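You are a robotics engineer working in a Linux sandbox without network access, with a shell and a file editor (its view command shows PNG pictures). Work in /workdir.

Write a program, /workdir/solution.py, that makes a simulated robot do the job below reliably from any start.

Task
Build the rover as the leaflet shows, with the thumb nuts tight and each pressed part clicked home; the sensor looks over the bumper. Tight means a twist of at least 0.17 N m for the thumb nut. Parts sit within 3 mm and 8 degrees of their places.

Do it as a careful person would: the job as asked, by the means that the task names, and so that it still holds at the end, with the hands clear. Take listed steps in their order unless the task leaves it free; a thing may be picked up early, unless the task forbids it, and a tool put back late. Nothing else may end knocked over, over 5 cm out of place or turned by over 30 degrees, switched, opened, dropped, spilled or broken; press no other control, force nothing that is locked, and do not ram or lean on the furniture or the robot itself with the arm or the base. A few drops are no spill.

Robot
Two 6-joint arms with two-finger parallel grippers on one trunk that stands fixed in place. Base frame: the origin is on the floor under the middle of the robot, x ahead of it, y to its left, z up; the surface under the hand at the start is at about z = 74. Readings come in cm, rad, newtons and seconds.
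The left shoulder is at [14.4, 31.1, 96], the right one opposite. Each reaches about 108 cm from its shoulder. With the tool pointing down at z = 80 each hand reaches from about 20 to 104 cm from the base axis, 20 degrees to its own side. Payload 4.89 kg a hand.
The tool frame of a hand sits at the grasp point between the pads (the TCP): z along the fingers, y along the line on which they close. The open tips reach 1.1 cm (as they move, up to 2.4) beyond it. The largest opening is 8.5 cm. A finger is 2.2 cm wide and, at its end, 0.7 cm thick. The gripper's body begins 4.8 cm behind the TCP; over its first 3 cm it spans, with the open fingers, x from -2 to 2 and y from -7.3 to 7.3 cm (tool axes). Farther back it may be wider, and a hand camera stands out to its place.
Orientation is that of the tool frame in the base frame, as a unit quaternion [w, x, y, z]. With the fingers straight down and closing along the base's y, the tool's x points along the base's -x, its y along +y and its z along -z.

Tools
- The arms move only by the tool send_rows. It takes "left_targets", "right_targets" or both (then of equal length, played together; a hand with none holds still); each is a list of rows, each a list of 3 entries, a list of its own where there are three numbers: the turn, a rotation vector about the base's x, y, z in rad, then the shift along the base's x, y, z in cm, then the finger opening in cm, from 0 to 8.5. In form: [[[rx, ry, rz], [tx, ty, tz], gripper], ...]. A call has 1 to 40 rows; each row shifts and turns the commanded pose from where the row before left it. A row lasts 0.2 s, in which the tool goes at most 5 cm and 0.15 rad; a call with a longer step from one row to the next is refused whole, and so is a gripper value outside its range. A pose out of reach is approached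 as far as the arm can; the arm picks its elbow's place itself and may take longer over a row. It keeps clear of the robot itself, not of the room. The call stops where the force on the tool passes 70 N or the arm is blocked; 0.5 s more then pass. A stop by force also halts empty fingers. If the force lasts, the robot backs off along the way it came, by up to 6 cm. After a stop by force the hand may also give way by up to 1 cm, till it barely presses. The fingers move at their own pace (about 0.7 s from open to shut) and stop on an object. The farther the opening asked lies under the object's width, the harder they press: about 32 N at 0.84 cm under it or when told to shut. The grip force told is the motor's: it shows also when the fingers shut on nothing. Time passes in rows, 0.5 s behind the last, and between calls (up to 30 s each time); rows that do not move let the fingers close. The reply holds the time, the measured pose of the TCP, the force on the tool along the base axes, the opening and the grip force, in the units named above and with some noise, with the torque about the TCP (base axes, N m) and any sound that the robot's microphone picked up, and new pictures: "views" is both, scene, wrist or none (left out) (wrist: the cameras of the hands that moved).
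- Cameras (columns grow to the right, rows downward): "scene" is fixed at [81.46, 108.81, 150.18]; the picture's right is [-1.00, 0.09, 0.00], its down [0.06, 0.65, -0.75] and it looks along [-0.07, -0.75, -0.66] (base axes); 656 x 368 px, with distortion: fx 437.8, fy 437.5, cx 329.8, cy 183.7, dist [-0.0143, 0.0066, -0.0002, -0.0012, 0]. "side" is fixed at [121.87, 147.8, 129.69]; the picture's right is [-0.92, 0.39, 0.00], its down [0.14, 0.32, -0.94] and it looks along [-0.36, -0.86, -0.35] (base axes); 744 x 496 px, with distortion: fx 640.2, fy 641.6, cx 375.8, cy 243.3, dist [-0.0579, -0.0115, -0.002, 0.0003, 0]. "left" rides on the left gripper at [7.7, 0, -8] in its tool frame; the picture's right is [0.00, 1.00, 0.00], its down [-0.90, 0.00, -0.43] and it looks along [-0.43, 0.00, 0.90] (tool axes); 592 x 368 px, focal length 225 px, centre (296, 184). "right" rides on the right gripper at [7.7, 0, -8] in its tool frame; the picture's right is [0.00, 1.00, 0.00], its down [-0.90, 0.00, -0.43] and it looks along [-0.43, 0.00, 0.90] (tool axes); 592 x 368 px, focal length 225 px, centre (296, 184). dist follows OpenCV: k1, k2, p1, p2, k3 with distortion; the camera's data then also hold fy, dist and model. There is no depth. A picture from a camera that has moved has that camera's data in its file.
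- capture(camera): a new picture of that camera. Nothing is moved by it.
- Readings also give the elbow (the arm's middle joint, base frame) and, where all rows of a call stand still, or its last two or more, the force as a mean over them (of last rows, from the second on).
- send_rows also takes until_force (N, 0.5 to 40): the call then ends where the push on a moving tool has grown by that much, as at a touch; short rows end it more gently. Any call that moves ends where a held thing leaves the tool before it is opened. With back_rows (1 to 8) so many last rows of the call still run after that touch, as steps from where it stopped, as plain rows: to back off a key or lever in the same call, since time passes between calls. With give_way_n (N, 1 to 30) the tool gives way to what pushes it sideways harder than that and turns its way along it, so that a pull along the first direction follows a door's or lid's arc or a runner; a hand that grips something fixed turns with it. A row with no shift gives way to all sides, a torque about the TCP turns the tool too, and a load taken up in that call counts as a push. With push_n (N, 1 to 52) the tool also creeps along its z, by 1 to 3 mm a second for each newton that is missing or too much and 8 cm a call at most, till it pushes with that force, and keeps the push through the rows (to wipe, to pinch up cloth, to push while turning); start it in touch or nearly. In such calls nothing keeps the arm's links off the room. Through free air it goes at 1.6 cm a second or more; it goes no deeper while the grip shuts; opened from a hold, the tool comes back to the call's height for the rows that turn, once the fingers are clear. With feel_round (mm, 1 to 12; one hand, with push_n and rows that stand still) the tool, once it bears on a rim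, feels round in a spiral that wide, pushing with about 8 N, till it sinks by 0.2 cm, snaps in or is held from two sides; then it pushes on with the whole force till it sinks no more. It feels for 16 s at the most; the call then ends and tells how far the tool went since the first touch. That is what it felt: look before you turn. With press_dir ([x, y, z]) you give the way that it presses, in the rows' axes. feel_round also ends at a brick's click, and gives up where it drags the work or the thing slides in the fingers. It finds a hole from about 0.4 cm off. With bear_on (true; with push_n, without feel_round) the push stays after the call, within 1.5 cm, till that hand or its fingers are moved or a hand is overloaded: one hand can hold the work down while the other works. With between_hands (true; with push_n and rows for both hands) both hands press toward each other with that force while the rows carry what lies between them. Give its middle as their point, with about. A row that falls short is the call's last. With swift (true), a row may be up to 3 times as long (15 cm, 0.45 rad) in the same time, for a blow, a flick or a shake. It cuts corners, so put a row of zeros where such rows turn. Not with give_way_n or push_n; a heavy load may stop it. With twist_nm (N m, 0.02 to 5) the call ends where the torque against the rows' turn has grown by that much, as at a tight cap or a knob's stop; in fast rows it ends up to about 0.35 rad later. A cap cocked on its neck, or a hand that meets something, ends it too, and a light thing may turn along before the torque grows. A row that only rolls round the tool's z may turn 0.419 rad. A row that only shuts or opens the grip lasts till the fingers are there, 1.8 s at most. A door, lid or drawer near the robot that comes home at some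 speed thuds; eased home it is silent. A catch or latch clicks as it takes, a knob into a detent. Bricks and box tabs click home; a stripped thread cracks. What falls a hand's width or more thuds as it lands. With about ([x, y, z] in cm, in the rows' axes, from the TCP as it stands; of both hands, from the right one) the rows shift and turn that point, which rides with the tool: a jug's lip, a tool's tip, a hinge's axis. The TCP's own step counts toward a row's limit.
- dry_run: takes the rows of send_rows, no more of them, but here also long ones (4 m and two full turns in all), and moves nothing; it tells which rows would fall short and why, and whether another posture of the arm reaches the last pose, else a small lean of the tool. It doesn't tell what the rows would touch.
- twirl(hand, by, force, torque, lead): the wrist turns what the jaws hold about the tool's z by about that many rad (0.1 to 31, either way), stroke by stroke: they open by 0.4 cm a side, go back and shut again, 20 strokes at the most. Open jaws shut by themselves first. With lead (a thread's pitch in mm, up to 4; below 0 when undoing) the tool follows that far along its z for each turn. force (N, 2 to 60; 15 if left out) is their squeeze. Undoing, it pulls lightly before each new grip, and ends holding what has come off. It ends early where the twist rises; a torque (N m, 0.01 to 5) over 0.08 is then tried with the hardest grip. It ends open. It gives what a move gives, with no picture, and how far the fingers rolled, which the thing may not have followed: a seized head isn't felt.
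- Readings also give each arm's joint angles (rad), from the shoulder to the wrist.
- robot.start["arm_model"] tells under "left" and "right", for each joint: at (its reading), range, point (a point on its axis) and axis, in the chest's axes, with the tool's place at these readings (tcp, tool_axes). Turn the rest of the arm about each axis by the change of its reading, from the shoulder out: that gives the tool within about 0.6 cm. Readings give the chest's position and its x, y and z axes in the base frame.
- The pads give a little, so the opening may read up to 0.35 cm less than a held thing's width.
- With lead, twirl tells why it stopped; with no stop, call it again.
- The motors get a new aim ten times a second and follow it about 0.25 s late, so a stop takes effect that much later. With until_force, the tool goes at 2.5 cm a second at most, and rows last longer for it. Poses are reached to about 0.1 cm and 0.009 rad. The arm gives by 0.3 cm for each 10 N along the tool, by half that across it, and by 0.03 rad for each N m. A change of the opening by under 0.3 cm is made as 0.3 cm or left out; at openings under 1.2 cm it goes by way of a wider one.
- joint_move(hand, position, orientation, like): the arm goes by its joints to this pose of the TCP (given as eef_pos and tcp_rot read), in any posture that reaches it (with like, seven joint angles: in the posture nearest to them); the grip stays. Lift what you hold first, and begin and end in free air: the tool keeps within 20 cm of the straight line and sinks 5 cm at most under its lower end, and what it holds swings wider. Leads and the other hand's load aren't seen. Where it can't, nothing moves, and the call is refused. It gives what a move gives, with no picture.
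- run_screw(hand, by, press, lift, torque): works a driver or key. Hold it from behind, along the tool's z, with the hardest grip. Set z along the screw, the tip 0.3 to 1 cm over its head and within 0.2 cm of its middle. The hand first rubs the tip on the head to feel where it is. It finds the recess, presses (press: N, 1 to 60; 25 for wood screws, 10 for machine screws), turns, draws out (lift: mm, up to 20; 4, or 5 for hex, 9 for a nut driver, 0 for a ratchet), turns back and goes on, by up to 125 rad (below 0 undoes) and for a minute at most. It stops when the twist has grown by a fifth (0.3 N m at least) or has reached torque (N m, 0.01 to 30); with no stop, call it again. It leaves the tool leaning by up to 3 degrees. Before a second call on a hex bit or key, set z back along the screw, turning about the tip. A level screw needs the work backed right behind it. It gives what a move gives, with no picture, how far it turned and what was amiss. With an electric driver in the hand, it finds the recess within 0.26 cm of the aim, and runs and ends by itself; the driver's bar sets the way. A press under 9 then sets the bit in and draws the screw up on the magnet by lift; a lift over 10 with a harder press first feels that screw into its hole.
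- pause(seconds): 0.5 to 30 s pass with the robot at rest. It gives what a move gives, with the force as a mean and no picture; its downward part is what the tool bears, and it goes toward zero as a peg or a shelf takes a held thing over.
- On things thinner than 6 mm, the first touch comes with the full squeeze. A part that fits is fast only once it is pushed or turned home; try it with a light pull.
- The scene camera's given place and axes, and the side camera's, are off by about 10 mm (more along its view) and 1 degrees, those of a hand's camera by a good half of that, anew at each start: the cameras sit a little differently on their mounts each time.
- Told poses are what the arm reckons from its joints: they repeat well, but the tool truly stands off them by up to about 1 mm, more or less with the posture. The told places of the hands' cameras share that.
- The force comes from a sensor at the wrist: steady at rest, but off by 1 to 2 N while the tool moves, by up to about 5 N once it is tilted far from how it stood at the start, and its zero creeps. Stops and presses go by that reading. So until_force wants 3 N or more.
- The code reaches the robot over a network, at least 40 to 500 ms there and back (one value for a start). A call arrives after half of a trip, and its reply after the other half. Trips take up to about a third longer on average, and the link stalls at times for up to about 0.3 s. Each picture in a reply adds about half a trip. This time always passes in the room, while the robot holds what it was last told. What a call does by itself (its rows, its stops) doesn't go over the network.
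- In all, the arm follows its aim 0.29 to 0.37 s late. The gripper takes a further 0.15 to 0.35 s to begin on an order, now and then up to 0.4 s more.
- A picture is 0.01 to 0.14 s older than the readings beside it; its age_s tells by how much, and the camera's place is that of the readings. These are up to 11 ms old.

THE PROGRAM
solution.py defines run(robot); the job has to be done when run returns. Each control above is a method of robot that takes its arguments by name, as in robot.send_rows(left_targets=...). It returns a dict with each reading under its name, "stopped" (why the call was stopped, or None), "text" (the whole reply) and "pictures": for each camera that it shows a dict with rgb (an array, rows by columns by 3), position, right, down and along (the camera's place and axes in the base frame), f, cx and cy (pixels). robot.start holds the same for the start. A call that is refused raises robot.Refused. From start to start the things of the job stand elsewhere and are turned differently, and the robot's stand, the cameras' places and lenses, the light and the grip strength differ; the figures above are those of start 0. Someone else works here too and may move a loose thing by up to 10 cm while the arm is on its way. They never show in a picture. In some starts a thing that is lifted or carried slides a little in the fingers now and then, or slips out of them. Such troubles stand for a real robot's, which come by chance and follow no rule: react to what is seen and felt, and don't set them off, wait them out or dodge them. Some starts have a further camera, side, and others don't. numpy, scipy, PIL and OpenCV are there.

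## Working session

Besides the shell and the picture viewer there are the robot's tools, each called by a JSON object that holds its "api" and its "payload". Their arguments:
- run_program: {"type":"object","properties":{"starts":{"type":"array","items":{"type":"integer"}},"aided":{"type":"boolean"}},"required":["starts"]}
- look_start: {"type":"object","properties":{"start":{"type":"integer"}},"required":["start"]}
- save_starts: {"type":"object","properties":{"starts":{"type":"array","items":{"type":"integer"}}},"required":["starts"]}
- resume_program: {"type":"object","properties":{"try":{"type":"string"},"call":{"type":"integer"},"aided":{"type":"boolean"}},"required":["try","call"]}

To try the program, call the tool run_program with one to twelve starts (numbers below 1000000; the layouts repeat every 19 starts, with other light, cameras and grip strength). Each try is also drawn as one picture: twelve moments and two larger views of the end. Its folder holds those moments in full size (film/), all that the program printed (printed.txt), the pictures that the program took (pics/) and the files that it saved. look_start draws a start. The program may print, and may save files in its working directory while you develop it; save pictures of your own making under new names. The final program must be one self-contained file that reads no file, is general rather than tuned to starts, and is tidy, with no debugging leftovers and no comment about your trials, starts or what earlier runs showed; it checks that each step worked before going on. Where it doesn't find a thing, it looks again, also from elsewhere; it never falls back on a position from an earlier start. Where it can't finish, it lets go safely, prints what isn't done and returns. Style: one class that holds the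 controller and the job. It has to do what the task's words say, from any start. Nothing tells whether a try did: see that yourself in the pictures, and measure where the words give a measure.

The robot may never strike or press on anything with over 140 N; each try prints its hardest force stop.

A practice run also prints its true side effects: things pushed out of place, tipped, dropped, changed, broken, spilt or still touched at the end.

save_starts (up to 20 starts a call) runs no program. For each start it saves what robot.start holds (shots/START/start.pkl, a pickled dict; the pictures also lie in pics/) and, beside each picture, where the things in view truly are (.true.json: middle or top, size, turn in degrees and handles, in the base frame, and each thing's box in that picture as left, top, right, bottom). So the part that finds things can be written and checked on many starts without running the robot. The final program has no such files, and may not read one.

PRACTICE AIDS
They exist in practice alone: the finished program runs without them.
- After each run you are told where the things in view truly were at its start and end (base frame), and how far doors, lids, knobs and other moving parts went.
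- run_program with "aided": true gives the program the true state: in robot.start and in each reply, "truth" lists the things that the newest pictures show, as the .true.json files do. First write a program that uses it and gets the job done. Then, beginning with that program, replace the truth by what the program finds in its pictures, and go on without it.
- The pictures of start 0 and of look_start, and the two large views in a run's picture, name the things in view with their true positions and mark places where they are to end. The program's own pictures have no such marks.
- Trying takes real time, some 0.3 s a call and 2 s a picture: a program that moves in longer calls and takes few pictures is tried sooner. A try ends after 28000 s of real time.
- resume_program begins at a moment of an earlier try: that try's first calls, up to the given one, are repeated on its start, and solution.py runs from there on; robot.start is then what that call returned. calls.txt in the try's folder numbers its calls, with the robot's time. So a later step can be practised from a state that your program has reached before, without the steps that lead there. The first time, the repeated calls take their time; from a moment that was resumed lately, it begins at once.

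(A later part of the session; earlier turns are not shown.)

```bash
cd /workdir; cat src/c_vision.py
```

```text
# ------------------------------------------------------------------------------------ pictures

LENS = frame((7.7, 0, -8))
LENS[:3, :3] = np.array([[0, 1, 0], [-0.9018, 0, -0.4322], [-0.4322, 0, 0.9018]]).T
TABLE_RGB = np.array([115, 152, 195])
# Each colour with its ranges of hue (degrees), saturation and brightness.
COLOUR_RANGES = (
    (BLUE, (198, 228), (0.27, 0.8), (0.27, 9)), (BLACK, (0, 360), (-1, 9), (-1, 0.33)),
    (GREY, (0, 360), (-1, 0.23), (0.33, 9)), (PAPER, (0, 360), (-1, 0.23), (0.33, 9)),
    (YELLOW, (40, 70), (0.45, 9), (0.3, 9)), (ORANGE, (9, 37), (0.42, 9), (0.25, 9)),
    (RED, (342, 368), (0.4, 9), (0.18, 9)), (GREEN, (120, 167), (0.35, 9), (0.17, 9)),
    (TEAL, (167, 196), (0.4, 9), (0.17, 9)), (PURPLE, (243, 285), (0.3, 9), (0.22, 9)),
    (WOOD, (25, 52), (0.22, 0.7), (0.22, 9)), (BRASS, (35, 110), (0.2, 9), (0.18, 9)),
    (BRASS, (0, 360), (-1, 0.25), (0.93, 9)))


def tints_of(rgb):
    """For each pixel and colour, how well they agree, from 0 to 255."""
    def band(offset, limits, softness):
        return np.uint8(255 * np.clip(0.5 + (np.ptp(limits) / 2 - abs(offset)) / softness, 0, 1))

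    level = np.arange(256) / 255
    hue, saturation, value = cv2.split(cv2.cvtColor(np.uint8(np.minimum(rgb / 1.3, 255)), cv2.COLOR_RGB2HSV_FULL))
    tints = np.zeros((PAPER + 1,) + hue.shape, np.uint8)
    for colour, hues, saturations, values in COLOUR_RANGES:
        any_hue = np.ptp(hues) == 360
        tints[colour] = np.maximum(tints[colour], np.minimum.reduce([
            cv2.LUT(hue, band(wrap(360 * level - np.mean(hues), 360) * (not any_hue), hues, 8)),
            cv2.LUT(saturation, band(level - np.mean(saturations), saturations, 0.16)),
            cv2.LUT(value, band(1.3 * level - np.mean(values), values, 0.14))]))
    return tints


def balanced(rgb):
    """The picture scaled so that the table top has its usual colour."""
    hue, saturation, value = cv2.split(cv2.cvtColor(rgb[::4, ::4], cv2.COLOR_RGB2HSV))
    table = (hue > 95) & (hue < 118) & (saturation > 50) & (value > 70)
    gain = TABLE_RGB / np.median(rgb[::4, ::4][table], axis=0) if table.sum() > 200 else 1
    return (rgb * gain).astype(np.float32)


def make_view(picture, mount, gap):
    """A hand camera's picture; mount corrects its told frame."""
    told = frame(picture['position'])
    axes = np.array([picture['right'], picture['down'], picture['along']], float).T
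    told[:3, :3] = Rotation.from_matrix(axes).as_matrix()
    rgb = balanced(np.ascontiguousarray(picture['rgb']))
    tool = told @ inverse(LENS)
    return Record(told=told, tool=tool, pose=told @ mount, focal=float(picture['f']), size=np.array(rgb.shape[1::-1]),
                  centre=np.array([picture['cx'], picture['cy']]) - 0.5, rgb=rgb, tints=tints_of(rgb),
                  opponent=rgb @ np.array([[.3, .5, -.17], [.59, -.42, -.33], [.11, -.08, .5]], np.float32),
                  fingers=Record(kind='fingers', shape=finger_shape(round(gap, 1)), pose=tool))


def project(view, points):
    seen = apply(inverse(view.pose), points)
    return seen[..., :2] / np.maximum(seen[..., 2:], 0.1) * view.focal + view.centre


def rays_of(view, pixels):
    rays = np.c_[(pixels - view.centre) / view.focal, np.ones(len(pixels))]
    return (rays / np.linalg.norm(rays, axis=1, keepdims=True)) @ view.pose[:3, :3].T


def at_height(view, pixels, z):
    rays, eye = rays_of(view, pixels), view.pose[:3, 3]
    return eye + rays * (z - eye[2]) / np.minimum(rays[:, 2:], -1e-3)


def within(view, pixels, margin):
    return ((pixels > margin) & (pixels < view.size - 1 - margin)).all(-1)


def trace(view, pixels, things):
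    """What the rays of the pixels meet first: its distance, index, solid, colour and normal."""
    rays, eye, n = rays_of(view, pixels), view.pose[:3, 3], len(pixels)
    met = Record(depth=np.full(n, np.inf), index=np.full(n, -1), solid=np.full(n, -1),
                 colour=np.full(n, BLUE), normal=np.zeros((n, 3)))
    for k, thing in enumerate(things):
        shape, axes = thing.shape, thing.pose[:3, :3]
        toward = apply(thing.pose, shape.middle) - eye
        near = np.flatnonzero(toward @ toward - (rays @ toward) ** 2 < shape.radius ** 2)
        if len(near):
            depth, solid, plane = cast(shape, (eye - thing.pose[:3, 3]) @ axes, rays[near] @ axes)
            hit = depth < met.depth[near]
            near, solid = near[hit], solid[hit]
            met.depth[near], met.index[near], met.solid[near] = depth[hit], k, solid
            met.colour[near], met.normal[near] = shape.colours[solid], shape.planes[plane[hit], :3] @ axes.T
    return met


def tint(view, colours, pixels):
    """How well (0 to 1) the pixels agree with the colours."""
    u, v = np.moveaxis(np.clip(np.rint(pixels), 0, view.size - 1).astype(int), -1, 0)
    return view.tints[colours, v, u] / 255


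# ------------------------------------------------------------------------------------ fitting by edges

def expected_edges(view, thing, others):
    """Points on the edges of the thing that the view should show, with their normals."""
    shape = thing.shape
    eye = apply(inverse(thing.pose), view.pose[:3, 3])
    facing = (shape.planes[:, :3] @ eye > shape.planes[:, 3])[shape.faces]
    rim = facing[:, 0] != facing[:, 1]
    edge = np.flatnonzero(rim | (facing.all(1) & shape.sharp))
    ends = project(view, apply(thing.pose, shape.ends[edge]))
    length = np.linalg.norm(ends[:, 1] - ends[:, 0], axis=1) + 1e-6
    run = np.cumsum(np.minimum(length, 700))
    marks = np.arange(0, run[-1], 2.5)
    k = np.searchsorted(run, marks)
    edge, share = edge[k], (run[k] - marks) / np.minimum(length[k], 700)
    points = apply(thing.pose, shape.ends[edge, 1] + share[:, None] * (shape.ends[edge, 0] - shape.ends[edge, 1]))
    pixels = project(view, points)
    normal = (ends[k, 1] - ends[k, 0])[:, ::-1] * [1, -1] / length[k, None]
    middle = project(view, apply(thing.pose, shape.middles[shape.owner[edge]]))
    normal *= np.where(((pixels - middle) * normal).sum(1) < 0, -1, 1)[:, None]
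    things = [thing, view.fingers] + [other for other in others if other is not thing]
    inner, outer = (trace(view, pixels + 0.6 * s * normal, things) for s in SIDES)
    inner_own, outer_own = ((met.index == 0) & (met.solid == shape.owner[edge]) for met in (inner, outer))
    behind = outer.depth > np.linalg.norm(points - view.pose[:3, 3], axis=1) - 0.15
    alike = inner.colour == outer.colour
    keep = (within(view, pixels, 4) & inner_own & np.where(rim[edge], behind, outer_own)
            & ~(alike & ((inner.normal * outer.normal).sum(1) > 0.6)))
    return Record(view=view, points=points[keep], pixels=pixels[keep], normal=normal[keep],
                  inner=inner.colour[keep], outer=outer.colour[keep], trust=np.where(alike[keep], 0.35, 1.0))


def search_edges(edges, reach):
    """Rate each half pixel along the normals as the place of the edge."""
    steps = np.arange(-reach - 2, reach + 2.1, 0.5)
    normal = edges.normal[:, None]
    line = edges.pixels[:, None] + steps[:, None] * normal
    profile = sum(cv2.remap(edges.view.opponent, (line + k * normal[..., ::-1] * [1, -1]).astype(np.float32), None,
                            cv2.INTER_LINEAR, borderMode=cv2.BORDER_REPLICATE) for k in (-1, 0, 1)) / 6
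    step = np.linalg.norm(profile[:, 3:-1] + profile[:, 4:] - profile[:, 1:-3] - profile[:, :-4], axis=2)
    before, here, after = step[:, :-2], step[:, 1:-1], step[:, 2:]
    peak = (here > before) & (here >= after)
    strongest = cv2.dilate(here, np.ones((1, 11), np.uint8))
    line = line[:, 3:-3]
    colours = ((0.25 + 0.75 * tint(edges.view, edges.inner[:, None], line - 2 * normal))
               * (0.5 + 0.5 * tint(edges.view, edges.outer[:, None], line + 2 * normal)))
    edges.place = steps[3:-3] + peak * 0.25 * (after - before) / np.maximum(2 * here - before - after, 1e-3)
    edges.score = peak * colours * here ** 2 / (here ** 2 + 12 ** 2) * (here / (strongest + 1e-3)) ** 0.7


def edge_gradient(edges, origin):
    """Shift of the points along their normals for a step of the frame origin and of the camera."""
    view = edges.view
    seen = apply(inverse(view.pose), edges.points)
    slant = (edges.normal * seen[:, :2]).sum(1) / seen[:, 2]
    by_camera = np.c_[edges.normal, -slant] * view.focal / seen[:, 2:]
    by_thing = by_camera @ view.pose[:3, :3].T @ origin[:3, :3]
    return np.c_[by_thing, np.cross(apply(inverse(origin), edges.points), by_thing),
                 -by_camera, -np.cross(seen, by_camera)]


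def gather_edges(thing, views, others, origin, blur):
    """The edge candidates of a thing in all views, or None where it doesn't show."""
    found = [expected_edges(view, thing, others) for view in views if in_sight(view, thing)]
    found = [edges for edges in found if len(edges.points)]
    if not found:
        return None
    for edges in found:
        search_edges(edges, max(2, round(2.5 * blur)))
        edges.gradient = edge_gradient(edges, origin)
    return Record(**{name: np.concatenate([getattr(edges, name) for edges in found])
                     for name in ('place', 'score', 'trust', 'gradient')})


def fit(things, views, others, freedom, blurs=(3, 1.5, 0.8), axes=None, calibrate=False):
    """Move the things till their edges lie on those in the views, and note each one's support.

    freedom tells how far they may be off along and about the axes (the base's if left out),
    blurs how far in pixels in each round. With calibrate the camera's mount is fitted too.
    """
    origins = [frame(apply(thing.pose, thing.shape.middle)) if axes is None else axes for thing in things]
    stiffness = (np.r_[np.tile(freedom, len(things)), calibrate * np.repeat([0.7, 0.02], 3)] + 1e-6) ** -2
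    total = np.zeros(len(stiffness))
    for blur in blurs:
        gathered = [gather_edges(thing, views, others, origin, blur) for thing, origin in zip(things, origins)]
        step = np.zeros(len(stiffness))
        for _ in range(5):
            matrix, pull = np.diag(stiffness), -stiffness * (total + step)
            for k, (thing, edges) in enumerate(zip(things, gathered)):
                thing.support = 0.0
                if edges is not None:
                    own = np.r_[6 * k:6 * k + 6, -6:0]
                    gaps = edges.place - (edges.gradient @ step[own])[:, None]
                    weights = edges.score * np.exp(-0.5 * (gaps / blur) ** 2)
                    best = np.arange(len(gaps)), weights.argmax(1)
                    weighted = edges.gradient.T * (weights[best] * edges.trust)
                    matrix[np.ix_(own, own)] += weighted @ edges.gradient
                    pull[own] += weighted @ gaps[best]
                    thing.support = np.average(weights[best], weights=edges.trust)
            step += np.linalg.solve(matrix, pull)
        total += step
        steps = [frame(*twist) for twist in step.reshape(-1, 2, 3)]
        for k, thing in enumerate(things):
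            thing.pose = origins[k] @ steps[k] @ inverse(origins[k]) @ thing.pose
            origins[k] = origins[k] @ steps[k]
        for view in views if calibrate else ():
            view.pose = view.pose @ steps[-1]


# ------------------------------------------------------------------------------------ finding by colours

# For each kind: its most telling colour, and that colour's height and area.
SIGNS = {
    'chassis': (BLACK, 2.0, 45), 'deck': (PURPLE, 2.0, 170), 'full rack': (WOOD, 0.6, 60), 'bumper': (RED, 1.5, 30),
    'battery': (GREEN, 1.5, 18), 'controller': (GREY, 1.5, 22), 'sensor': (TEAL, 1.8, 10), 'motor': (YELLOW, 1.5, 7),
    'beacon': (ORANGE, 2.3, 5), 'clip': (ORANGE, 2.5, 10), 'antenna': (BLACK, 3.5, 4), 'nut': (BRASS, 0.9, 5),
    'spacer': (GREY, 2.0, 5), 'wheel': (BLACK, 2.8, 16)}
ON_TABLE = np.array([1, 1, 0, 0, 0, 0.3])
ANYHOW = np.array([1, 1, 1, 0.3, 0.3, 0.3])
# The least likeness by which a thing counts as found, and the least support by which it is still seen.
LIKELY, SEEN = 0.48, 0.22


def pixel_box(view, thing, margin=0):
    pixels = project(view, apply(thing.pose, thing.shape.corners))
    return (np.clip(pixels.min(0) - margin, 0, view.size - 1).astype(int),
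            np.clip(pixels.max(0) + margin, 0, view.size - 1).astype(int))


def in_sight(view, thing):
    low, high = pixel_box(view, thing)
    return (high > low).all() and apply(inverse(view.pose) @ thing.pose, thing.shape.middle)[2] > 2


def covered(view, things):
    """Mask of the pixels that these things take up, with a small margin."""
    mask = np.zeros(view.size[::-1], np.uint8)
    for thing in things:
        for rings in thing.shape.rings:
            points = apply(thing.pose, rings.reshape(-1, 3))
            ahead = apply(inverse(view.pose), points)[:, 2] > 0.5
            if ahead.sum() > 2:
                cv2.fillConvexPoly(mask, cv2.convexHull(np.int32(project(view, points[ahead]))), 1)
    return cv2.dilate(mask, np.ones((5, 5), np.uint8)) > 0


def template(view, thing):
    """Points on the thing as the view should show it, with colour and weight, and points around it."""
    corners = project(view, apply(thing.pose, thing.shape.corners))
    step = max(1.0, np.sqrt(np.prod(np.ptp(corners, axis=0))) / 26)
    low, high = corners.min(0) - 3 * step, corners.max(0) + 3 * step
    grid = np.stack(np.meshgrid(*[np.arange(a, b, max(step, (b - a) / 80)) for a, b in zip(low, high)]), -1)
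    pixels = grid.reshape(-1, 2)
    met = trace(view, pixels, [thing])
    inside = met.index == 0
    mask = np.uint8(inside.reshape(grid.shape[:2]))
    around = (cv2.dilate(mask, np.ones((5, 5), np.uint8)) > cv2.dilate(mask, cv2.getStructuringElement(
        cv2.MORPH_CROSS, (3, 3)))).ravel()
    depth = np.where(inside, met.depth, np.median(met.depth[inside]) if inside.any() else 1)
    points = view.pose[:3, 3] + rays_of(view, pixels) * depth[:, None]
    colours = met.colour[inside]
    weights = np.bincount(colours)[colours] ** -0.5
    return Record(points=points[inside], colours=colours, weights=weights / max(weights.sum(), 1e-6),
                  around=points[around])


def showing(view, hidden, pixels):
    u, v = np.moveaxis(np.clip(pixels, 0, view.size - 1).astype(int), -1, 0)
    return within(view, pixels, 0) & ~hidden[v, u]


def likeness(view, hidden, pattern, shifts):
    """How much each shift of a template looks like it (at best 1), and the share of it that shows."""
    inside, around = (project(view, points + shifts[:, None]) for points in (pattern.points, pattern.around))
    weights, free = showing(view, hidden, inside) * pattern.weights, showing(view, hidden, around)
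    agreement = (tint(view, pattern.colours, inside) * weights).sum(1) + 0.45 * (1 - weights.sum(1))
    clutter = np.where(free, 1 - tint(view, BLUE, around), 0.3).sum(1) / max(len(pattern.around), 1)
    return agreement - 0.6 * clutter, weights.sum(1)


def on_table(view, hidden, place, radius):
    """Whether enough table top shows around the place."""
    ring = [[*place[:2], TABLE_HEIGHT] + radius * along(a) for a in np.arange(16) * TURN / 16]
    pixels = project(view, ring)
    shown = showing(view, hidden, pixels)
    return tint(view, BLUE, pixels[shown]).sum() > 0.4 * max(shown.sum(), 4)


def square(reach, steps):
    return np.array(list(product(*[np.linspace(-reach, reach, steps)] * 2, [0])))


def colour_patches(view, hidden, colour, height, area):
    """Where, at a height, lie the patches of a colour that could cover about this area (cm2)."""
    mask = np.uint8((cv2.blur(view.tints[colour], (3, 3)) > 140) & ~hidden)
    _, _, stats, middles = cv2.connectedComponentsWithStats(mask)
    places = at_height(view, middles[1:], TABLE_HEIGHT + height)
    away = np.linalg.norm(places - view.pose[:3, 3], axis=1)
    share = stats[1:, cv2.CC_STAT_AREA] * (away / view.focal) ** 2 / area
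    return places[(away < 65) & (share > 0.15) & (share < 12)]


def best_match(view, hidden, guesses, reach, steps=7):
    """The guess that, shifted within reach, looks most like the view."""
    shifts = square(reach, steps)
    for thing in guesses:
        scores, _ = likeness(view, hidden, template(view, thing), shifts)
        thing.pose, thing.likeness = shifted(thing.pose, shifts[scores.argmax()]), scores.max()
    return max(guesses, key=lambda thing: thing.likeness)


def spun(thing, angles):
    """Copies of the thing, turned by these angles about the upright line through its centre."""
    return [placed(thing, upright(*centre_of(thing), a) @ frame(-centre_of(thing)) @ thing.pose) for a in angles]


def rate(thing, views, masks, reach=0.25):
    """The thing's likeness over all views, the nearer ones counting more."""
    shifts = square(reach, 3)
    total = weights = 0.0
    for view, hidden in zip(views, masks):
        if in_sight(view, thing):
            scores, shown = likeness(view, hidden, template(view, thing), shifts)
            weight = (shown[4] * 30 / distance(view.pose, thing.pose)) ** 2
            total, weights = total + weight * scores.max(), weights + weight
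    return total / (weights + 0.03)


def match_near(view, hidden, kind, place, known):
    """The best fits of a thing that stands near the place: one for each way round."""
    shape, period = SHAPES[kind], YAW_PERIODS[kind]
    foot = TABLE_HEIGHT + {'deck': DECK_RISER, 'wheel': shape.corners[-1, 2]}.get(kind, 0)
    guess = make_thing(kind, frame([*(place - shape.middle)[:2], foot]))
    rough = best_match(view, hidden, spun(guess, np.arange(0, max(period, 0.1), TURN / 20)), 0.55 * shape.radius)
    for half_turn in np.arange(0, max(period, 0.1), np.pi) if rough.likeness > 0.25 else ():
        angles = half_turn + (np.linspace(-0.16, 0.16, 5) if period else np.zeros(1))
        thing = make_thing(kind, best_match(view, hidden, spun(rough, angles), 0.15 * shape.radius).pose)
        fit([thing], [view], known, ON_TABLE)
        yield thing


def find(kind, views, known):
    """Upright things of a kind that the views show beside the known ones, the likeliest first."""
    radius, found = SHAPES[kind].radius, []
    masks = [covered(view, known + [view.fingers]) for view in views]
    for view, hidden in zip(views, masks):
        for place in colour_patches(view, hidden, *SIGNS[kind]):
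            settled = any(np.linalg.norm(place - centre_of(f)) < 0.7 * radius and f.likeness > 0.65 for f in found)
            if settled or not on_table(view, hidden, place, radius + 1):
                continue
            for thing in match_near(view, hidden, kind, place, known):
                thing.likeness = 0.6 * rate(thing, views, masks) + 0.5 * thing.support
                found.append(thing)
    kept = []
    for thing in sorted(found, key=lambda f: -f.likeness):
        if all(np.linalg.norm(centre_of(other) - centre_of(thing)) > max(0.8 * radius, 1.5) for other in kept):
            kept.append(thing)
    return kept


def find_leaflet(views, known, near):
    """The leaflet, facing the robot: paper above a straight foot with table before and beside it."""
    widths, heights = np.linspace(-19.5, 19.5, 9), (2, 5, 8)
    face = [(x, 0.55 * z, z) for x, z in product(widths, heights)]
    table = [(x, -1.5, 0) for x in widths] + [(22.5 * s, 0.55 * z, z) for s, z in product(SIDES, heights)]
    colours = np.repeat([PAPER, BLUE], [len(face), len(table)])
    weights = np.repeat([1, 2], [len(face), len(table)])
    masks = [covered(view, known + [view.fingers]) for view in views]
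    pose = upright(*near[:2], TABLE_HEIGHT, heading(near) - TURN / 4)
    for shifts, angles in ((square(40, 41), np.linspace(-1.5, 1.5, 25)), (square(3, 9), np.linspace(-0.15, 0.15, 9))):
        scores = np.zeros((len(angles), len(shifts)))
        for (k, angle), (view, hidden) in product(enumerate(angles), zip(views, masks)):
            pixels = project(view, apply(pose @ frame(turn=angle * Z), face + table) + shifts[:, None])
            scores[k] += ((tint(view, colours, pixels) - 0.6) * showing(view, hidden, pixels)) @ weights
        k, n = np.unravel_index(scores.argmax(), scores.shape)
        pose = shifted(pose @ frame(turn=angles[k] * Z), shifts[n])
    leaflet = make_thing('leaflet', pose)
    fit([leaflet], views, known, 2 * ON_TABLE, (8, 4, 2))
    return leaflet


# ------------------------------------------------------------------------------------ finding strays

def rendered(view, things, step):
    """What the fingers (index 0) and the things put into each block of step x step pixels."""
    grid = np.stack(np.meshgrid(*[np.arange(0, size, step) + (step - 1) / 2 for size in view.size]), -1)
    met = trace(view, grid.reshape(-1, 2), [view.fingers] + things)
    return Record(pixels=grid, **{name: getattr(met, name).reshape(grid.shape[:2])
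                                  for name in ('depth', 'index', 'colour')})


def vanished(view, things):
    """The parts in whose places the view shows bare table instead of their telling colour."""
    met = rendered(view, things, 3)
    bare = tint(view, BLUE, met.pixels)
    for k, thing in enumerate(things):
        if thing.kind in SIGNS and within(view, project(view, centre_of(thing)), 10):
            own = np.uint8((met.index == k + 1) & (met.colour == SIGNS[thing.kind][0]))
            core = cv2.erode(own, np.ones((3, 3), np.uint8)) > 0
            if core.sum() > 6 and bare[core].mean() > 0.45:
                yield thing


def against(view, known):
    """The view with the known things counted as table top, and with their distance at each pixel."""
    met = rendered(view, known, 2)
    depth, colours, fingers = (cv2.resize(np.float32(layer), view.size, interpolation=cv2.INTER_NEAREST)
                               for layer in (np.minimum(met.depth, 999), met.colour, met.index == 0))
    depth[cv2.dilate(fingers, np.ones((9, 9), np.uint8)) > 0] = 0
    tints = view.tints.copy()
    for colour in range(len(tints)):
        expected = cv2.dilate(np.uint8(colours == colour), np.ones((7, 7), np.uint8))
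        tints[BLUE] = np.maximum(tints[BLUE], view.tints[colour] * expected)
    tints[:, depth == 0] = 0
    return Record(**{**vars(view), 'tints': tints, 'depth': depth})


def stray_places(kind, views, near):
    """The likeliest points at which the views agree on a patch of this kind's colour that nothing explains."""
    colour, _, area = SIGNS[kind]
    points = (square(18, 61)[:, None] + np.outer(np.arange(0.7, 9, 0.5), Z)).reshape(-1, 3) + [*near[:2], TABLE_HEIGHT]
    votes = []
    for view in views:
        size = 0.35 * np.sqrt(area) * view.focal / np.linalg.norm(view.pose[:3, 3] - near)
        stray = cv2.GaussianBlur(np.float32(np.minimum(view.tints[colour], 255 - view.tints[BLUE])), (0, 0), size)
        pixels = project(view, points)
        u, v = np.clip(np.rint(pixels), 0, view.size - 1).astype(int).T
        votes.append(stray[v, u] * within(view, pixels, 0))
    votes = np.sort(votes, axis=0)
    score = (votes.sum(0) - 0.6 * votes[-1]) * (votes[-2] > 20)
    for _ in range(3):
        if score.any():
            place = points[score.argmax()]
            score[np.linalg.norm((points - place) * [1, 1, 0.4], axis=1) < SHAPES[kind].radius + 1] = 0
            yield place


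def lying_at(kind, place):
    """The part in all sorts of attitudes, with its telling colour at the place."""
    shape = SHAPES[kind]
    heart = np.average(shape.middles, axis=0, weights=(shape.colours == SIGNS[kind][0]) * shape.radii ** 2)
    spins = np.arange(4 if YAW_PERIODS[kind] else 1) * TURN / 4
    tilts = [(0, 0), (np.pi, 0), *product(np.radians([45, 90, 135]), spins)]
    return [make_thing(kind, frame(place, yaw * Z) @ frame(turn=tilt * X) @ frame(turn=spin * Z) @ frame(-heart))
            for yaw, (tilt, spin) in product(np.arange(20) * TURN / 20, tilts)]


def settle(thing, views, known):
    """Fit a thing that may lie anyhow, and make it upright or grounded where it nearly is."""
    fit([thing], views, known, ANYHOW, (6, 3, 1.5, 0.8))
    thing.pose = righted(thing.kind, thing.pose, Z)
    if np.linalg.norm(thing.pose[:3, 2] - Z) * thing.shape.radius < 0.5:
        thing.pose = levelled(thing)
    if above_table(thing) < 0.3:
        thing.pose = grounded(thing)
    fit([thing], views, known, ON_TABLE, (1.5, 0.8))


def find_stray(kind, views, known, near):
    """The likeliest pose near a point of a part that may have toppled or lie on something; or None."""
    def masks_at(point):
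        return [view.depth < np.linalg.norm(view.pose[:3, 3] - point) - 0.3 * SHAPES[kind].radius for view in plain]

    plain = [against(view, known) for view in views]
    found = find(kind, views, known)[:2]
    for place in stray_places(kind, plain, near):
        masks = masks_at(place)
        found += sorted(lying_at(kind, place), key=lambda guess: -rate(guess, plain, masks, 0.4))[:10]
    for thing in found:
        settle(thing, views, known)
        looks = rate(thing, plain, masks_at(centre_of(thing)))
        thing.likeness = 0.6 * looks + 0.5 * thing.support + 0.02 * (thing.pose[2, 2] > 0.99)
    return max((thing for thing in found if thing.likeness > LIKELY), key=lambda thing: thing.likeness, default=None)
```

```bash
cd /workdir; cat src/d_arm.py; sed -n 1,260p src/f_job.py
```

```text
# ------------------------------------------------------------------------------------ the arms

SHOULDERS = {'left': np.array([6.0, 42.0, 96.0]), 'right': np.array([6.0, -42.0, 96.0])}
UPPER_ARM, FOREARM, WRIST_OFFSET, WRIST_LINK, TOOL_LENGTH = 42.5, 39.2, 13.4, 10.0, 24.2
ARM_RADIUS = 6.0


def posture(hand, tool):
    """The arm at this tool pose: reach to spare, roll and bend of the wrist, and points along it."""
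    mirror = np.array([1, 1 if hand == 'left' else -1, 1])
    wrist = (apply(tool, -TOOL_LENGTH * Z) - SHOULDERS[hand]) * mirror
    plane = frame(turn=(heading(wrist) + np.arcsin(WRIST_OFFSET / max(np.hypot(*wrist[:2]), 20))) * Z)[:3, :3]
    wrist, axes = wrist @ plane, plane.T @ (tool[:3, :3] * np.outer(mirror, mirror))
    link = unit([-axes[2, 2], 0, axes[0, 2]])
    knee = (wrist - WRIST_LINK * link) * [1, 0, 1]
    stretch = np.linalg.norm(knee)
    bend = np.arccos(min(1, (stretch ** 2 + UPPER_ARM ** 2 - FOREARM ** 2) / (2 * stretch * UPPER_ARM)))
    elbow = UPPER_ARM * apply(frame(turn=-bend * Y), knee / stretch)
    chain = np.array([elbow, knee, wrist - WRIST_LINK * link, wrist, wrist + 9 * axes[:, 2]])
    return Record(spare=UPPER_ARM + FOREARM - stretch, askew=abs(axes[1, 2]),
                  roll=np.arctan2(link @ axes[:, 1], -link @ axes[:, 0]) * mirror[1],
                  chain=chain @ plane.T * mirror + SHOULDERS[hand])


def reachable(hand, tool, spare=0.8):
    arm = posture(hand, tool)
    return spare < arm.spare < 60 and abs(arm.roll) < 2.9 and arm.askew < 0.9


@lru_cache(maxsize=None)
def gripper_shape(gap):
    """The fingers as they are, and the body and the camera with a margin."""
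    return make_shape(*finger_solids(gap), block(BLACK, 2.1, 4.1, (-9.5, -4.8)),
                      turned(BLACK, [(-16, 4.4), (-8.5, 4.4)], sides=10),
                      block(BLACK, (-6.2, 10.8), 2.8, (-12.5, -7.2)))


@lru_cache(maxsize=None)
def surface(kind):
    """Points all over the surface of a kind of thing."""
    shape = SHAPES[kind]
    spacing = max(0.35, shape.radius / 22)
    points = []
    for rings in shape.rings:
        rings = np.array([rings[0] * 0 + rings[0].mean(0), *rings, rings[-1] * 0 + rings[-1].mean(0)])
        for a, b, c, d in zip(*[r.reshape(-1, 3) for side in (rings[:-1], rings[1:])
                                for r in (side, np.roll(side, 1, axis=1))]):
            u, v = (np.linspace(0, 1, 2 + int(np.linalg.norm(sides, axis=1).max() / spacing))
                    for sides in ([a - b, c - d], [a - c, b - d]))
            near, far = a + np.outer(u, b - a), c + np.outer(u, d - c)
            points.append((near + v[:, None, None] * (far - near)).reshape(-1, 3))
    points = np.vstack(points)
    return points[np.unique(np.rint(points / (0.6 * spacing)), axis=0, return_index=True)[1]]


def cloud_of(things):
    return np.vstack([np.zeros((0, 3))] + [apply(thing.pose, surface(thing.kind)) for thing in things])


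def clearance(hand, tool, gap, cloud, enough=1.0):
    """The room that gripper and arm keep from the table and the points, up to what is enough."""
    gripper = Record(shape=gripper_shape(round(gap, 1)), pose=tool)
    chain = posture(hand, tool).chain
    room = min(room_around(gripper, cloud, enough), chain[:, 2].min() - ARM_RADIUS - TABLE_HEIGHT,
               above_table(gripper) + 0.75 * (above_table(gripper) > 0.2))
    high = cloud[cloud[:, 2] > chain[:, 2].min() - ARM_RADIUS - enough]
    for a, b in zip(chain, chain[1:]) if len(high) else ():
        share = np.clip((high - a) @ (b - a) / ((b - a) @ (b - a)), 0, 1)
        room = min(room, np.linalg.norm(high - a - np.outer(share, b - a), axis=1).min() - ARM_RADIUS)
    return room


def route(hand, start, goal, stride):
    """Poses from start to goal, a row apart; the tool rolls the way that the wrist allows."""
    swing = turn_between(start[:3, 2], goal[:3, 2])
    roll = turn_of(inverse(frame(turn=swing) @ start) @ goal)[2]
    allowed = posture(hand, goal).roll - posture(hand, start).roll
    roll = allowed + wrap(roll - allowed)
    count = int(np.ceil(max(distance(start, goal) / stride, np.hypot(np.linalg.norm(swing), roll) / 0.145, 1)))
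    poses = []
    for share in np.arange(1, count + 1) / count:
        poses.append(frame(turn=share * swing) @ start @ frame(turn=share * roll * Z))
        poses[-1][:3, 3] = (1 - share) * start[:3, 3] + share * goal[:3, 3]
    return poses


def drawn_in(hand, tool, spare):
    """The tool moved toward the shoulder till the arm has this much reach to spare."""
    return shifted(tool, min(posture(hand, tool).spare - spare, 0) * along(outward(hand, tool[:3, 3])))


def pointing(yaw, lean=0.0):
    """The tool pointing down, but leaning toward yaw, with the camera on the far side from that."""
    return frame(turn=yaw * Z) @ frame(turn=(np.pi - lean) * Y)


def backed(tool, way):
    """The tool drawn back along its fingers."""
    return tool @ frame(-way * Z)


def vantage(point, away, yaw, lean):
    """The tool pose from which the camera sees the point, clear of the fingers, from so far away."""
    tool = pointing(yaw, lean)
    return shifted(tool, point - apply(tool @ LENS, away * unit([0, -0.15, 1])))


def outward(hand, point):
    return heading(point - SHOULDERS[hand])


# ------------------------------------------------------------------------------------ grips

def pinch(width, middle, turns, seating=None, bites=(1.2, 0.9, 0.6, 0.3)):
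    """Two faces to hold a part by: across its y axis, turned by any one of the turns.

    A bite is how far the finger tips go past the middle. The seating one is for putting the
    part in its place; a pinch without it only serves to carry the part.
    """
    return Record(width=width, frames=[frame(middle, turn) for turn in turns], seating=seating, bites=bites)


# How far the tool can lean near the table: with the camera uppermost, and with it underneath.
LEANS = (-1.05, 0.7)
ACROSS, ENDWISE = [0 * Z], [TURN / 4 * Z]
ALL_ROUND = np.outer(np.radians(range(0, 180, 15)), Z)
PINCHES = {
    'motor': [pinch(2.4, (0.45, 0, 1.5), ACROSS, 0.3), pinch(2.4, (-1.7, 0, 1.0), ACROSS),
              pinch(6.75, (0, 0, 1.2), ENDWISE, bites=(0.7, 0.4))],
    'clip': [pinch(4.2, (0, 0, 2.3), ACROSS, 0.4), *[pinch(1.8, (0, 1.3 * s, 2.4), ENDWISE) for s in SIDES]],
    'wheel': [pinch(5.6, (0, 0, 0), ACROSS, 0.9),
              *[pinch(5.6, (0.4 * s, 0, 0), np.outer(np.radians(range(-90, 90, 5)), X), bites=(0.8, 0.4, 0.2))
                for s in SIDES],
              pinch(1.8, (0, 0, 0), ENDWISE, bites=(0.3, -0.4, -1.0, -1.5, -2.0))],
    'bumper': [pinch(2.2, (0, 0, 1.2), ACROSS, 0.7), *[pinch(2.2, (2.5 * s, 0, 1.2), ACROSS) for s in SIDES]],
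    'battery': [pinch(7.0, (0, 0, 1.4), ENDWISE, 0.35), *[pinch(3.4, (x, 0, 1.3), ACROSS) for x in (0, -1.3, 1.3)]],
    'spacer': [pinch(1.6, (0, 0, 2.4), ALL_ROUND, 0.4)],
    'deck': [pinch(1.2, (0, 0.3, 0.95), ACROSS, 0.4)],
    'nut': [pinch(2.5, (0, 0, 0.6), ALL_ROUND, 0.35)],
    'sensor': [pinch(4.2, (0, 0, 1.9), ENDWISE, 0.4), pinch(2.1, (0, -0.25, 1.8), ACROSS)],
    'controller': [pinch(4.8, (0, 0, 1.1), ACROSS, 0.6), pinch(5.6, (0, 0, 1.1), ENDWISE, 0.6)],
    'antenna': [pinch(1.45, (0, 0, 2.0), ALL_ROUND, 0.8)],
    'beacon': [pinch(2.2, (0, 0, 1.2), ALL_ROUND, 0.8), pinch(2.2, (0, 0, 1.8), ALL_ROUND)],
}


def grips_of(faces, base, bite, pitch=0.0, aside=0.0):
    """Tool poses, in the part's frame, that take a pinch at a pitch about its axis, either way round."""
    pose = base @ frame(turn=(np.pi + pitch) * Y) @ frame((aside, 0, bite - finger_tip(faces.width)))
    return [Record(pose=pose @ frame(turn=side * Z), width=faces.width,
                   opening=min(faces.width + 1.3, 8.5), release=min(faces.width + 0.7, 8.5)) for side in (0, np.pi)]


def lean_of(tool):
    return float(np.arccos(np.clip(-tool[2, 2], -1, 1)))


def grip_cost(tool, gap, cloud, least):
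    """How awkward it is to come down into this pose; inf where it can't be done."""
    if not all(reachable('left', backed(tool, way), 0.2) for way in (0, 4)):
        return np.inf
    arm = posture('left', tool)
    room = min(clearance('left', backed(tool, way), gap, cloud) for way in (0, 1.5, 3.5))
    return 2 * (1 - room) + 0.1 * arm.roll ** 2 + 0.6 * max(1.5 - arm.spare, 0) if room > least else np.inf


def seating_grips(part, target, cloud):
    """The best grip to pick the part up by, and the same as it is to be at the target; or None."""
    options = []
    alike = YAW_PERIODS[part.kind] < TURN
    for faces in PINCHES[part.kind]:
        if faces.seating and part.pose[2, 2] > 0.98:
            grips = [grip for base in faces.frames for grip in grips_of(faces, base, faces.seating)]
            picks = [grip_cost(part.pose @ grip.pose, grip.opening, cloud, 0.3) for grip in grips]
            places = [grip_cost(target @ grip.pose, grip.release, cloud, 0.05) for grip in grips]
            options += [(picks[i] + places[k], grips[i], grips[k])
                        for i, k in product(range(len(grips)), repeat=2) if alike or i == k]
    cost, pick, place = min(options, key=lambda option: option[0], default=(np.inf, None, None))
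    return (pick, place) if cost < np.inf else None


def landing(kind, in_hand):
    """The tool's lean that sets a held part down most nearly upright, and the tilt that is left."""
    x, _, z = righted(kind, in_hand, -Z)[:3, 2]
    lean = np.arctan2(-x, -z)
    return np.clip(lean, *LEANS), abs(lean - np.clip(lean, *LEANS))


def carrying_grip(part, cloud):
    """A grip, leaning as little as may be, to pick the part up by and set it down upright; or None."""
    options = []
    for rank, faces in enumerate(PINCHES[part.kind]):
        for base, pitch in product(faces.frames, np.radians(range(-180, 180, 5))):
            tool = part.pose @ base @ frame(turn=(np.pi + pitch) * Y)
            lean = lean_of(tool)
            if lean < 1.1 and posture('left', backed(tool, finger_tip(faces.width) - min(faces.bites))).spare > -0.3:
                options += [(2 * lean + 0.8 * (1.2 - bite) + 0.6 * abs(aside) + 0.3 * min(rank, 1),
                             (faces, base, bite, pitch, aside))
                            for bite, aside in product(faces.bites, (0, -0.6, 0.6) if lean > 0.4 else (0,))]
    best = (np.inf, None)
    for cost, choice in sorted(options, key=lambda option: option[0]):
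        if cost >= best[0]:
            break
        for grip in grips_of(*choice):
            tool = part.pose @ grip.pose
            if reachable('left', tool, 0.2) and above_table(Record(shape=gripper_shape(grip.width), pose=tool)) > 0.2:
                total = cost + 8 * landing(part.kind, inverse(grip.pose))[1]
                total += grip_cost(tool, grip.opening, cloud, 0.2) if total < best[0] else 0
                best = min(best, (total, grip), key=lambda option: option[0])
    return best[1]


# ------------------------------------------------------------------------------------ the job

def make_step(kind, base, place, entry, pressed=False):
    """A part's place on its base, and how far from there it is still free."""
    return Record(kind=kind, base=base, place=place, entry=entry, pressed=pressed, part=None, fast=False)


def leaflet_steps():
    return [
        *[make_step('motor', 'chassis', upright(3.975 * s, 0, 1.65, np.pi * (s < 0)), 1.3) for s in SIDES],
        *[make_step('clip', 'chassis', upright(4.5 * s, 0, 1.5), 1.3, True) for s in SIDES],
        *[make_step('wheel', 'chassis', upright(7.1 * s, 0, 2.85, np.pi * (s < 0)), 1.2, True) for s in SIDES[::-1]],
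        make_step('bumper', 'chassis', upright(0, -7.5, 1.5), 1.2, True),
        make_step('battery', 'chassis', upright(0, 4.71, 1.5), 0.8),
        *[make_step('spacer', 'chassis', upright(x, y, 1.5), 5.45) for x, y in STUDS],
        make_step('deck', 'chassis', upright(0, DECK_Y, 5.1), 1.85),
        *[make_step('nut', 'chassis', upright(x, y, 5.5), 1.45) for x, y in STUDS],
        make_step('sensor', 'deck', upright(0, -6.5, 0.4), 0.85, True),
        make_step('controller', 'deck', upright(0, 0.3, 0.4), 1.1, True),
        make_step('beacon', 'deck', upright(-4.2, 5.7, 0.4), 0.95, True),
        make_step('antenna', 'deck', upright(4.2, 5.7, 0.4), 0.95, True)]


KIT = {'deck': 1, 'full rack': 1, 'bumper': 1, 'battery': 1, 'controller': 1, 'sensor': 1, 'motor': 2,
       'beacon': 1, 'clip': 2, 'antenna': 1, 'nut': 3, 'spacer': 3}
# Reach and bearing of the left hand for views of the whole table, as seen from its shoulder.
OVERVIEWS = ((74, 0.0), (57, -0.5), (78, -0.3), (62, 0.25), (52, -0.85), (42, -0.3))
# Heights at which the hand may travel (0 for straight on), and the reach that it then keeps to spare.
DETOURS = ((0, 0), (85, 2), (89, 3), (95, 5), (95, 15), (105, 12), (108, 25))
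THREAD_PITCH_MM, THREAD_LENGTH, TIGHT_NM, FIRST_ROLL = 0.8, 0.48, 0.23, -1.3
# How far a pose may be off, along and about the axes.
STEADY = np.array([0.03, 0.03, 0, 0, 0, 0.003])
IN_PLACE = np.array([0.2, 0.2, 0.2, 0.03, 0.03, 0.03])
HELD_FIRMLY = np.array([0.1, 0.05, 0.02, 0.003, 0.003, 0.01])
HELD_LOOSELY = np.array([0.04, 0.05, 0.5, 0.01, 0.04, 0.01])
ATTEMPTS = 5


class RoverBuilder:
    """Moves the arms, keeps track of the things on the table, and works through the leaflet.

    Whatever goes wrong raises a RuntimeError, upon which the step in hand is tried again.
    """

    def __init__(self, robot):
        self.robot = robot
        self.readings = dict(robot.start)
        self.aim = {hand: self.tool(hand) for hand in SHOULDERS}
        self.opening = {hand: min(self.gap(hand), 8.5) for hand in SHOULDERS}
        self.mount = np.eye(4)
        self.things = []
        self.rover = []
        self.overviews = []
        self.held = None
        self.steps = leaflet_steps()
        self.step = self.steps[0]

    # -------------------------------------------------------------------------------- moving

    def call(self, control, **arguments):
        try:
            reply = getattr(self.robot, control)(**arguments)
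        except self.robot.Refused as refusal:
            raise RuntimeError(f'the robot refused a call: {refusal}') from refusal
        self.readings.update(reply)
        if 'snap' in str(reply.get('heard')) and self.step.pressed:
            self.step.fast = True
        return reply

    def tool(self, hand='left'):
        w, x, y, z = self.readings[f'{hand}_tcp_rot']
        return frame(self.readings[f'{hand}_eef_pos'], Rotation.from_quat([x, y, z, w]).as_rotvec())

    def gap(self, hand='left'):
        return self.readings[f'{hand}_finger_gap']

    def move(self, goal, hand='left', stride=4.5, **options):
        """Go straight to the goal; gives the reason if the arm stopped on the way."""
        poses = [self.aim[hand]] + route(hand, self.aim[hand], goal, stride)
        rows = [[turn_of(b @ inverse(a)).tolist(), (b - a)[:3, 3].tolist(), float(self.opening[hand])]
                for a, b in zip(poses, poses[1:])]
        for first in range(0, len(rows), 40):
            stopped = self.call('send_rows', **{f'{hand}_targets': rows[first:first + 40]}, **options)['stopped']
            if stopped:
                break
        self.aim[hand] = self.tool(hand) if stopped else goal
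        self.check_load()
        return stopped

    def go(self, goal, hand='left', stride=4.5, **options):
        """A move that has to get through."""
        stopped = self.move(goal, hand, stride, **options)
        if stopped:
            raise RuntimeError(f'the {hand} hand was stopped: {stopped}')
        if distance(self.tool(hand), goal) > 0.15:
            self.aim[hand] = self.tool(hand)

    def check_load(self):
        if self.held and self.gap() < self.held.width - 0.6:
            part, self.held = self.held, None
            part.pose, part.lost = self.tool() @ part.in_hand, True
            raise RuntimeError(f'the {part.kind} slipped out of the fingers')

    def push(self, force, rows=5, **options):
        """Press along the fingers for a moment; a push of 1 N takes the load off again."""
        still = [[[0, 0, 0], [0, 0, 0], float(self.opening['left'])]] * rows
        self.call('send_rows', left_targets=still, push_n=force, **options)
        self.aim['left'] = self.tool()
        self.check_load()

    def set_fingers(self, opening):
        self.opening['left'] = opening
        self.move(self.aim['left'])

    def obstacles(self, *but):
        return cloud_of([thing for thing in self.things if not thing.lost and not among(thing, (self.held, *but))])

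    def room(self, tool, cloud, enough=1.2):
        """The room that the left hand and its load would have at this pose."""
        room = clearance('left', tool, max(self.gap(), self.opening['left']), cloud, enough)
        if self.held:
            load = placed(self.held, tool @ self.held.in_hand)
            room = min(room, room_around(load, cloud, enough), above_table(load))
        return room

    def way_to(self, goal):
        """Corners of a free way to the goal, or None; only near its ends may it be as narrow as they are."""
        start, cloud = self.aim['left'], self.obstacles()
        ends = [(end, self.room(end, cloud)) for end in (start, goal)]

        def free(pose):
            least = min(1.2, *(room + 0.2 * max(distance(pose, end) - 4, 0) for end, room in ends)) - 0.1
            return reachable('left', pose, 0.1) and self.room(pose, cloud) > least

        for height, spare in DETOURS[2:] if any(thing.lost for thing in self.things) else DETOURS:
            corners = [drawn_in('left', shifted(end, max(height - end[2, 3], 0) * Z), spare)
                       for end in (start, goal) if height] + [goal]
            if all(free(pose) for a, b in zip([start] + corners, corners) for pose in route('left', a, b, 1.5)):
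                return corners
        return None

    def travel(self, goal):
        """Go to the goal by a free way, more gently with a part in hand."""
        corners = self.way_to(goal)
        if corners is None:
            raise RuntimeError('the hand has no free way')
        for corner in corners:
            if not np.allclose(corner, self.aim['left'], atol=0.01):
                self.go(corner, stride=2.5 if self.held else 4.5)

    # -------------------------------------------------------------------------------- looking

    def look(self):
        """A view from where the hand is; loose things that are gone from it are noted as lost."""
        picture = self.call('capture', camera='left')['pictures']['left']
        view = make_view(picture, self.mount, self.gap())
        if self.held:
            self.held.pose = view.tool @ self.held.in_hand
        for thing in vanished(view, self.things):
            thing.lost |= not (thing.trusted or among(thing, self.rover + [self.step.part]))
        return view

    def look_at(self, point, away, turn=0.0, lean=0.0):
        """A view of the point from the first free place near the wanted one, or None."""
        cloud = self.obstacles()
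        for farther, more, aside in product((0, 4, 10), (0, 0.3, 0.6), (0, -0.4, 0.4)):
            tool = vantage(point, away + farther, outward('left', point) + turn + aside, lean + more)
            if reachable('left', tool) and self.room(tool, cloud, enough=2.5) > 2 and self.way_to(tool):
                self.travel(tool)
                return self.look()
        return None

    def overview(self, reach, bearing):
        self.travel(shifted(pointing(bearing - 0.4), SHOULDERS['left'] + reach * along(bearing) + 11 * Z))
        return self.look()

    def all_of(self, kind):
        return [thing for thing in self.things if thing.kind == kind]

    def others(self, thing):
        return [other for other in self.things if other is not thing and not other.lost]

    def calibrate(self, views, blurs):
        """Fit the place of the camera on the hand together with all things known."""
        fit(self.things, views, self.things, ON_TABLE, blurs, calibrate=True)
        self.mount = inverse(views[0].told) @ views[0].pose

    def take_stock(self, kind, count, views):
        """Find so many things of a kind, taking further views of the table while some are missing."""
        while True:
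            found = [thing for thing in find(kind, views, self.things) if thing.likeness > LIKELY]
            if len(found) >= count:
                self.things += found[:count]
                return
            if len(self.overviews) == len(OVERVIEWS):
                raise RuntimeError(f'no {kind} was found')
            self.overviews.append(self.overview(*OVERVIEWS[len(self.overviews)]))
            views.append(self.overviews[-1])

    def survey(self):
        """Park the right hand, and find everything on the table."""
        self.go(shifted(pointing(0.0), SHOULDERS['right'] + [36, 2, 12]), 'right')
        self.set_fingers(8.5)
        self.overviews = [self.overview(*place) for place in OVERVIEWS[:2]]
        views = list(self.overviews)
        self.take_stock('chassis', 1, views)
        self.rover = self.things[:1]
        centre = apply(self.rover[0].pose, 1.5 * Z)
        self.things.append(find_leaflet(views, self.things, centre))
        for turn, lean in ((-1.6, 0.2), (-0.2, -0.15), (0.3, 0.5), (1.8, 0.2)):
            views += filter(None, [self.look_at(centre, 21, turn, lean)])
        self.calibrate(views, (10, 6, 3, 2))
        for kind, count in KIT.items():
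            self.take_stock(kind, count, views)
            if kind == 'bumper':
                self.calibrate(views, (4, 2, 1))
        rack = self.all_of('full rack')[0]
        rack.kind, rack.shape = 'rack', SHAPES['rack']
        self.things += [make_thing('wheel', rack.pose @ frame(slot)) for slot in RACK_SLOTS]
        views += filter(None, [self.look_at(centre_of(rack), 22, turn, 0.3) for turn in (-0.7, 0.5)])
        for wheel in self.all_of('wheel'):
            self.face_cap(wheel, views[-2:])
        self.calibrate(views, (3, 2, 1, 0.8))
        self.things.append(make_thing('riser', shifted(self.all_of('deck')[0].pose, -DECK_RISER * Z)))
        self.overviews = [against(view, self.things) for view in self.overviews]

    def face_cap(self, wheel, views):
        """Settle which way round a wheel stands."""
        ways = spun(wheel, (0, np.pi))
        fit(ways, views, self.others(wheel), ON_TABLE)
        masks = [covered(view, [view.fingers]) for view in views]
        wheel.pose = max(ways, key=lambda way: rate(way, views, masks)).pose

    def shows(self, part, view):
        """Whether the view shows the part about where it should be; if so, its pose is refined."""
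        trial = placed(part, part.pose)
        turns = YAW_PERIODS[part.kind] > 0 or part.pose[2, 2] < 0.99
        fit([trial], [view], self.others(part), ON_TABLE * [1, 1, 1, 1, 1, turns], (5, 2.5, 1.2, 0.8))
        if trial.support > SEEN:
            part.pose = trial.pose
        return trial.support > SEEN

    def places_to_search(self, part):
        """Where a lost part was last, and then wherever a view of the table shows a stray patch of its colour."""
        searched = [centre_of(part) * [1, 1, 0] + (TABLE_HEIGHT + 1) * Z]
        yield searched[0]
        for where in OVERVIEWS:
            view = against(self.overview(*where), self.others(part))
            hidden = view.tints[BLUE] > 128
            for place in colour_patches(view, hidden, *SIGNS[part.kind]):
                if (all(np.linalg.norm(place - other) > 12 for other in searched)
                        and on_table(view, view.depth == 0, place, part.shape.radius + 1)):
                    searched.append(place)
                    yield place

    def find_lost(self):
        """Search for each part that isn't where it was, from three sides at each likely place."""
        for part in [thing for thing in self.things if thing.lost]:
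            for place in self.places_to_search(part):
                views = list(filter(None, [self.look_at(place, 25, *side) for side in ((-1.3, 0), (0, 0), (1.3, 0))]))
```

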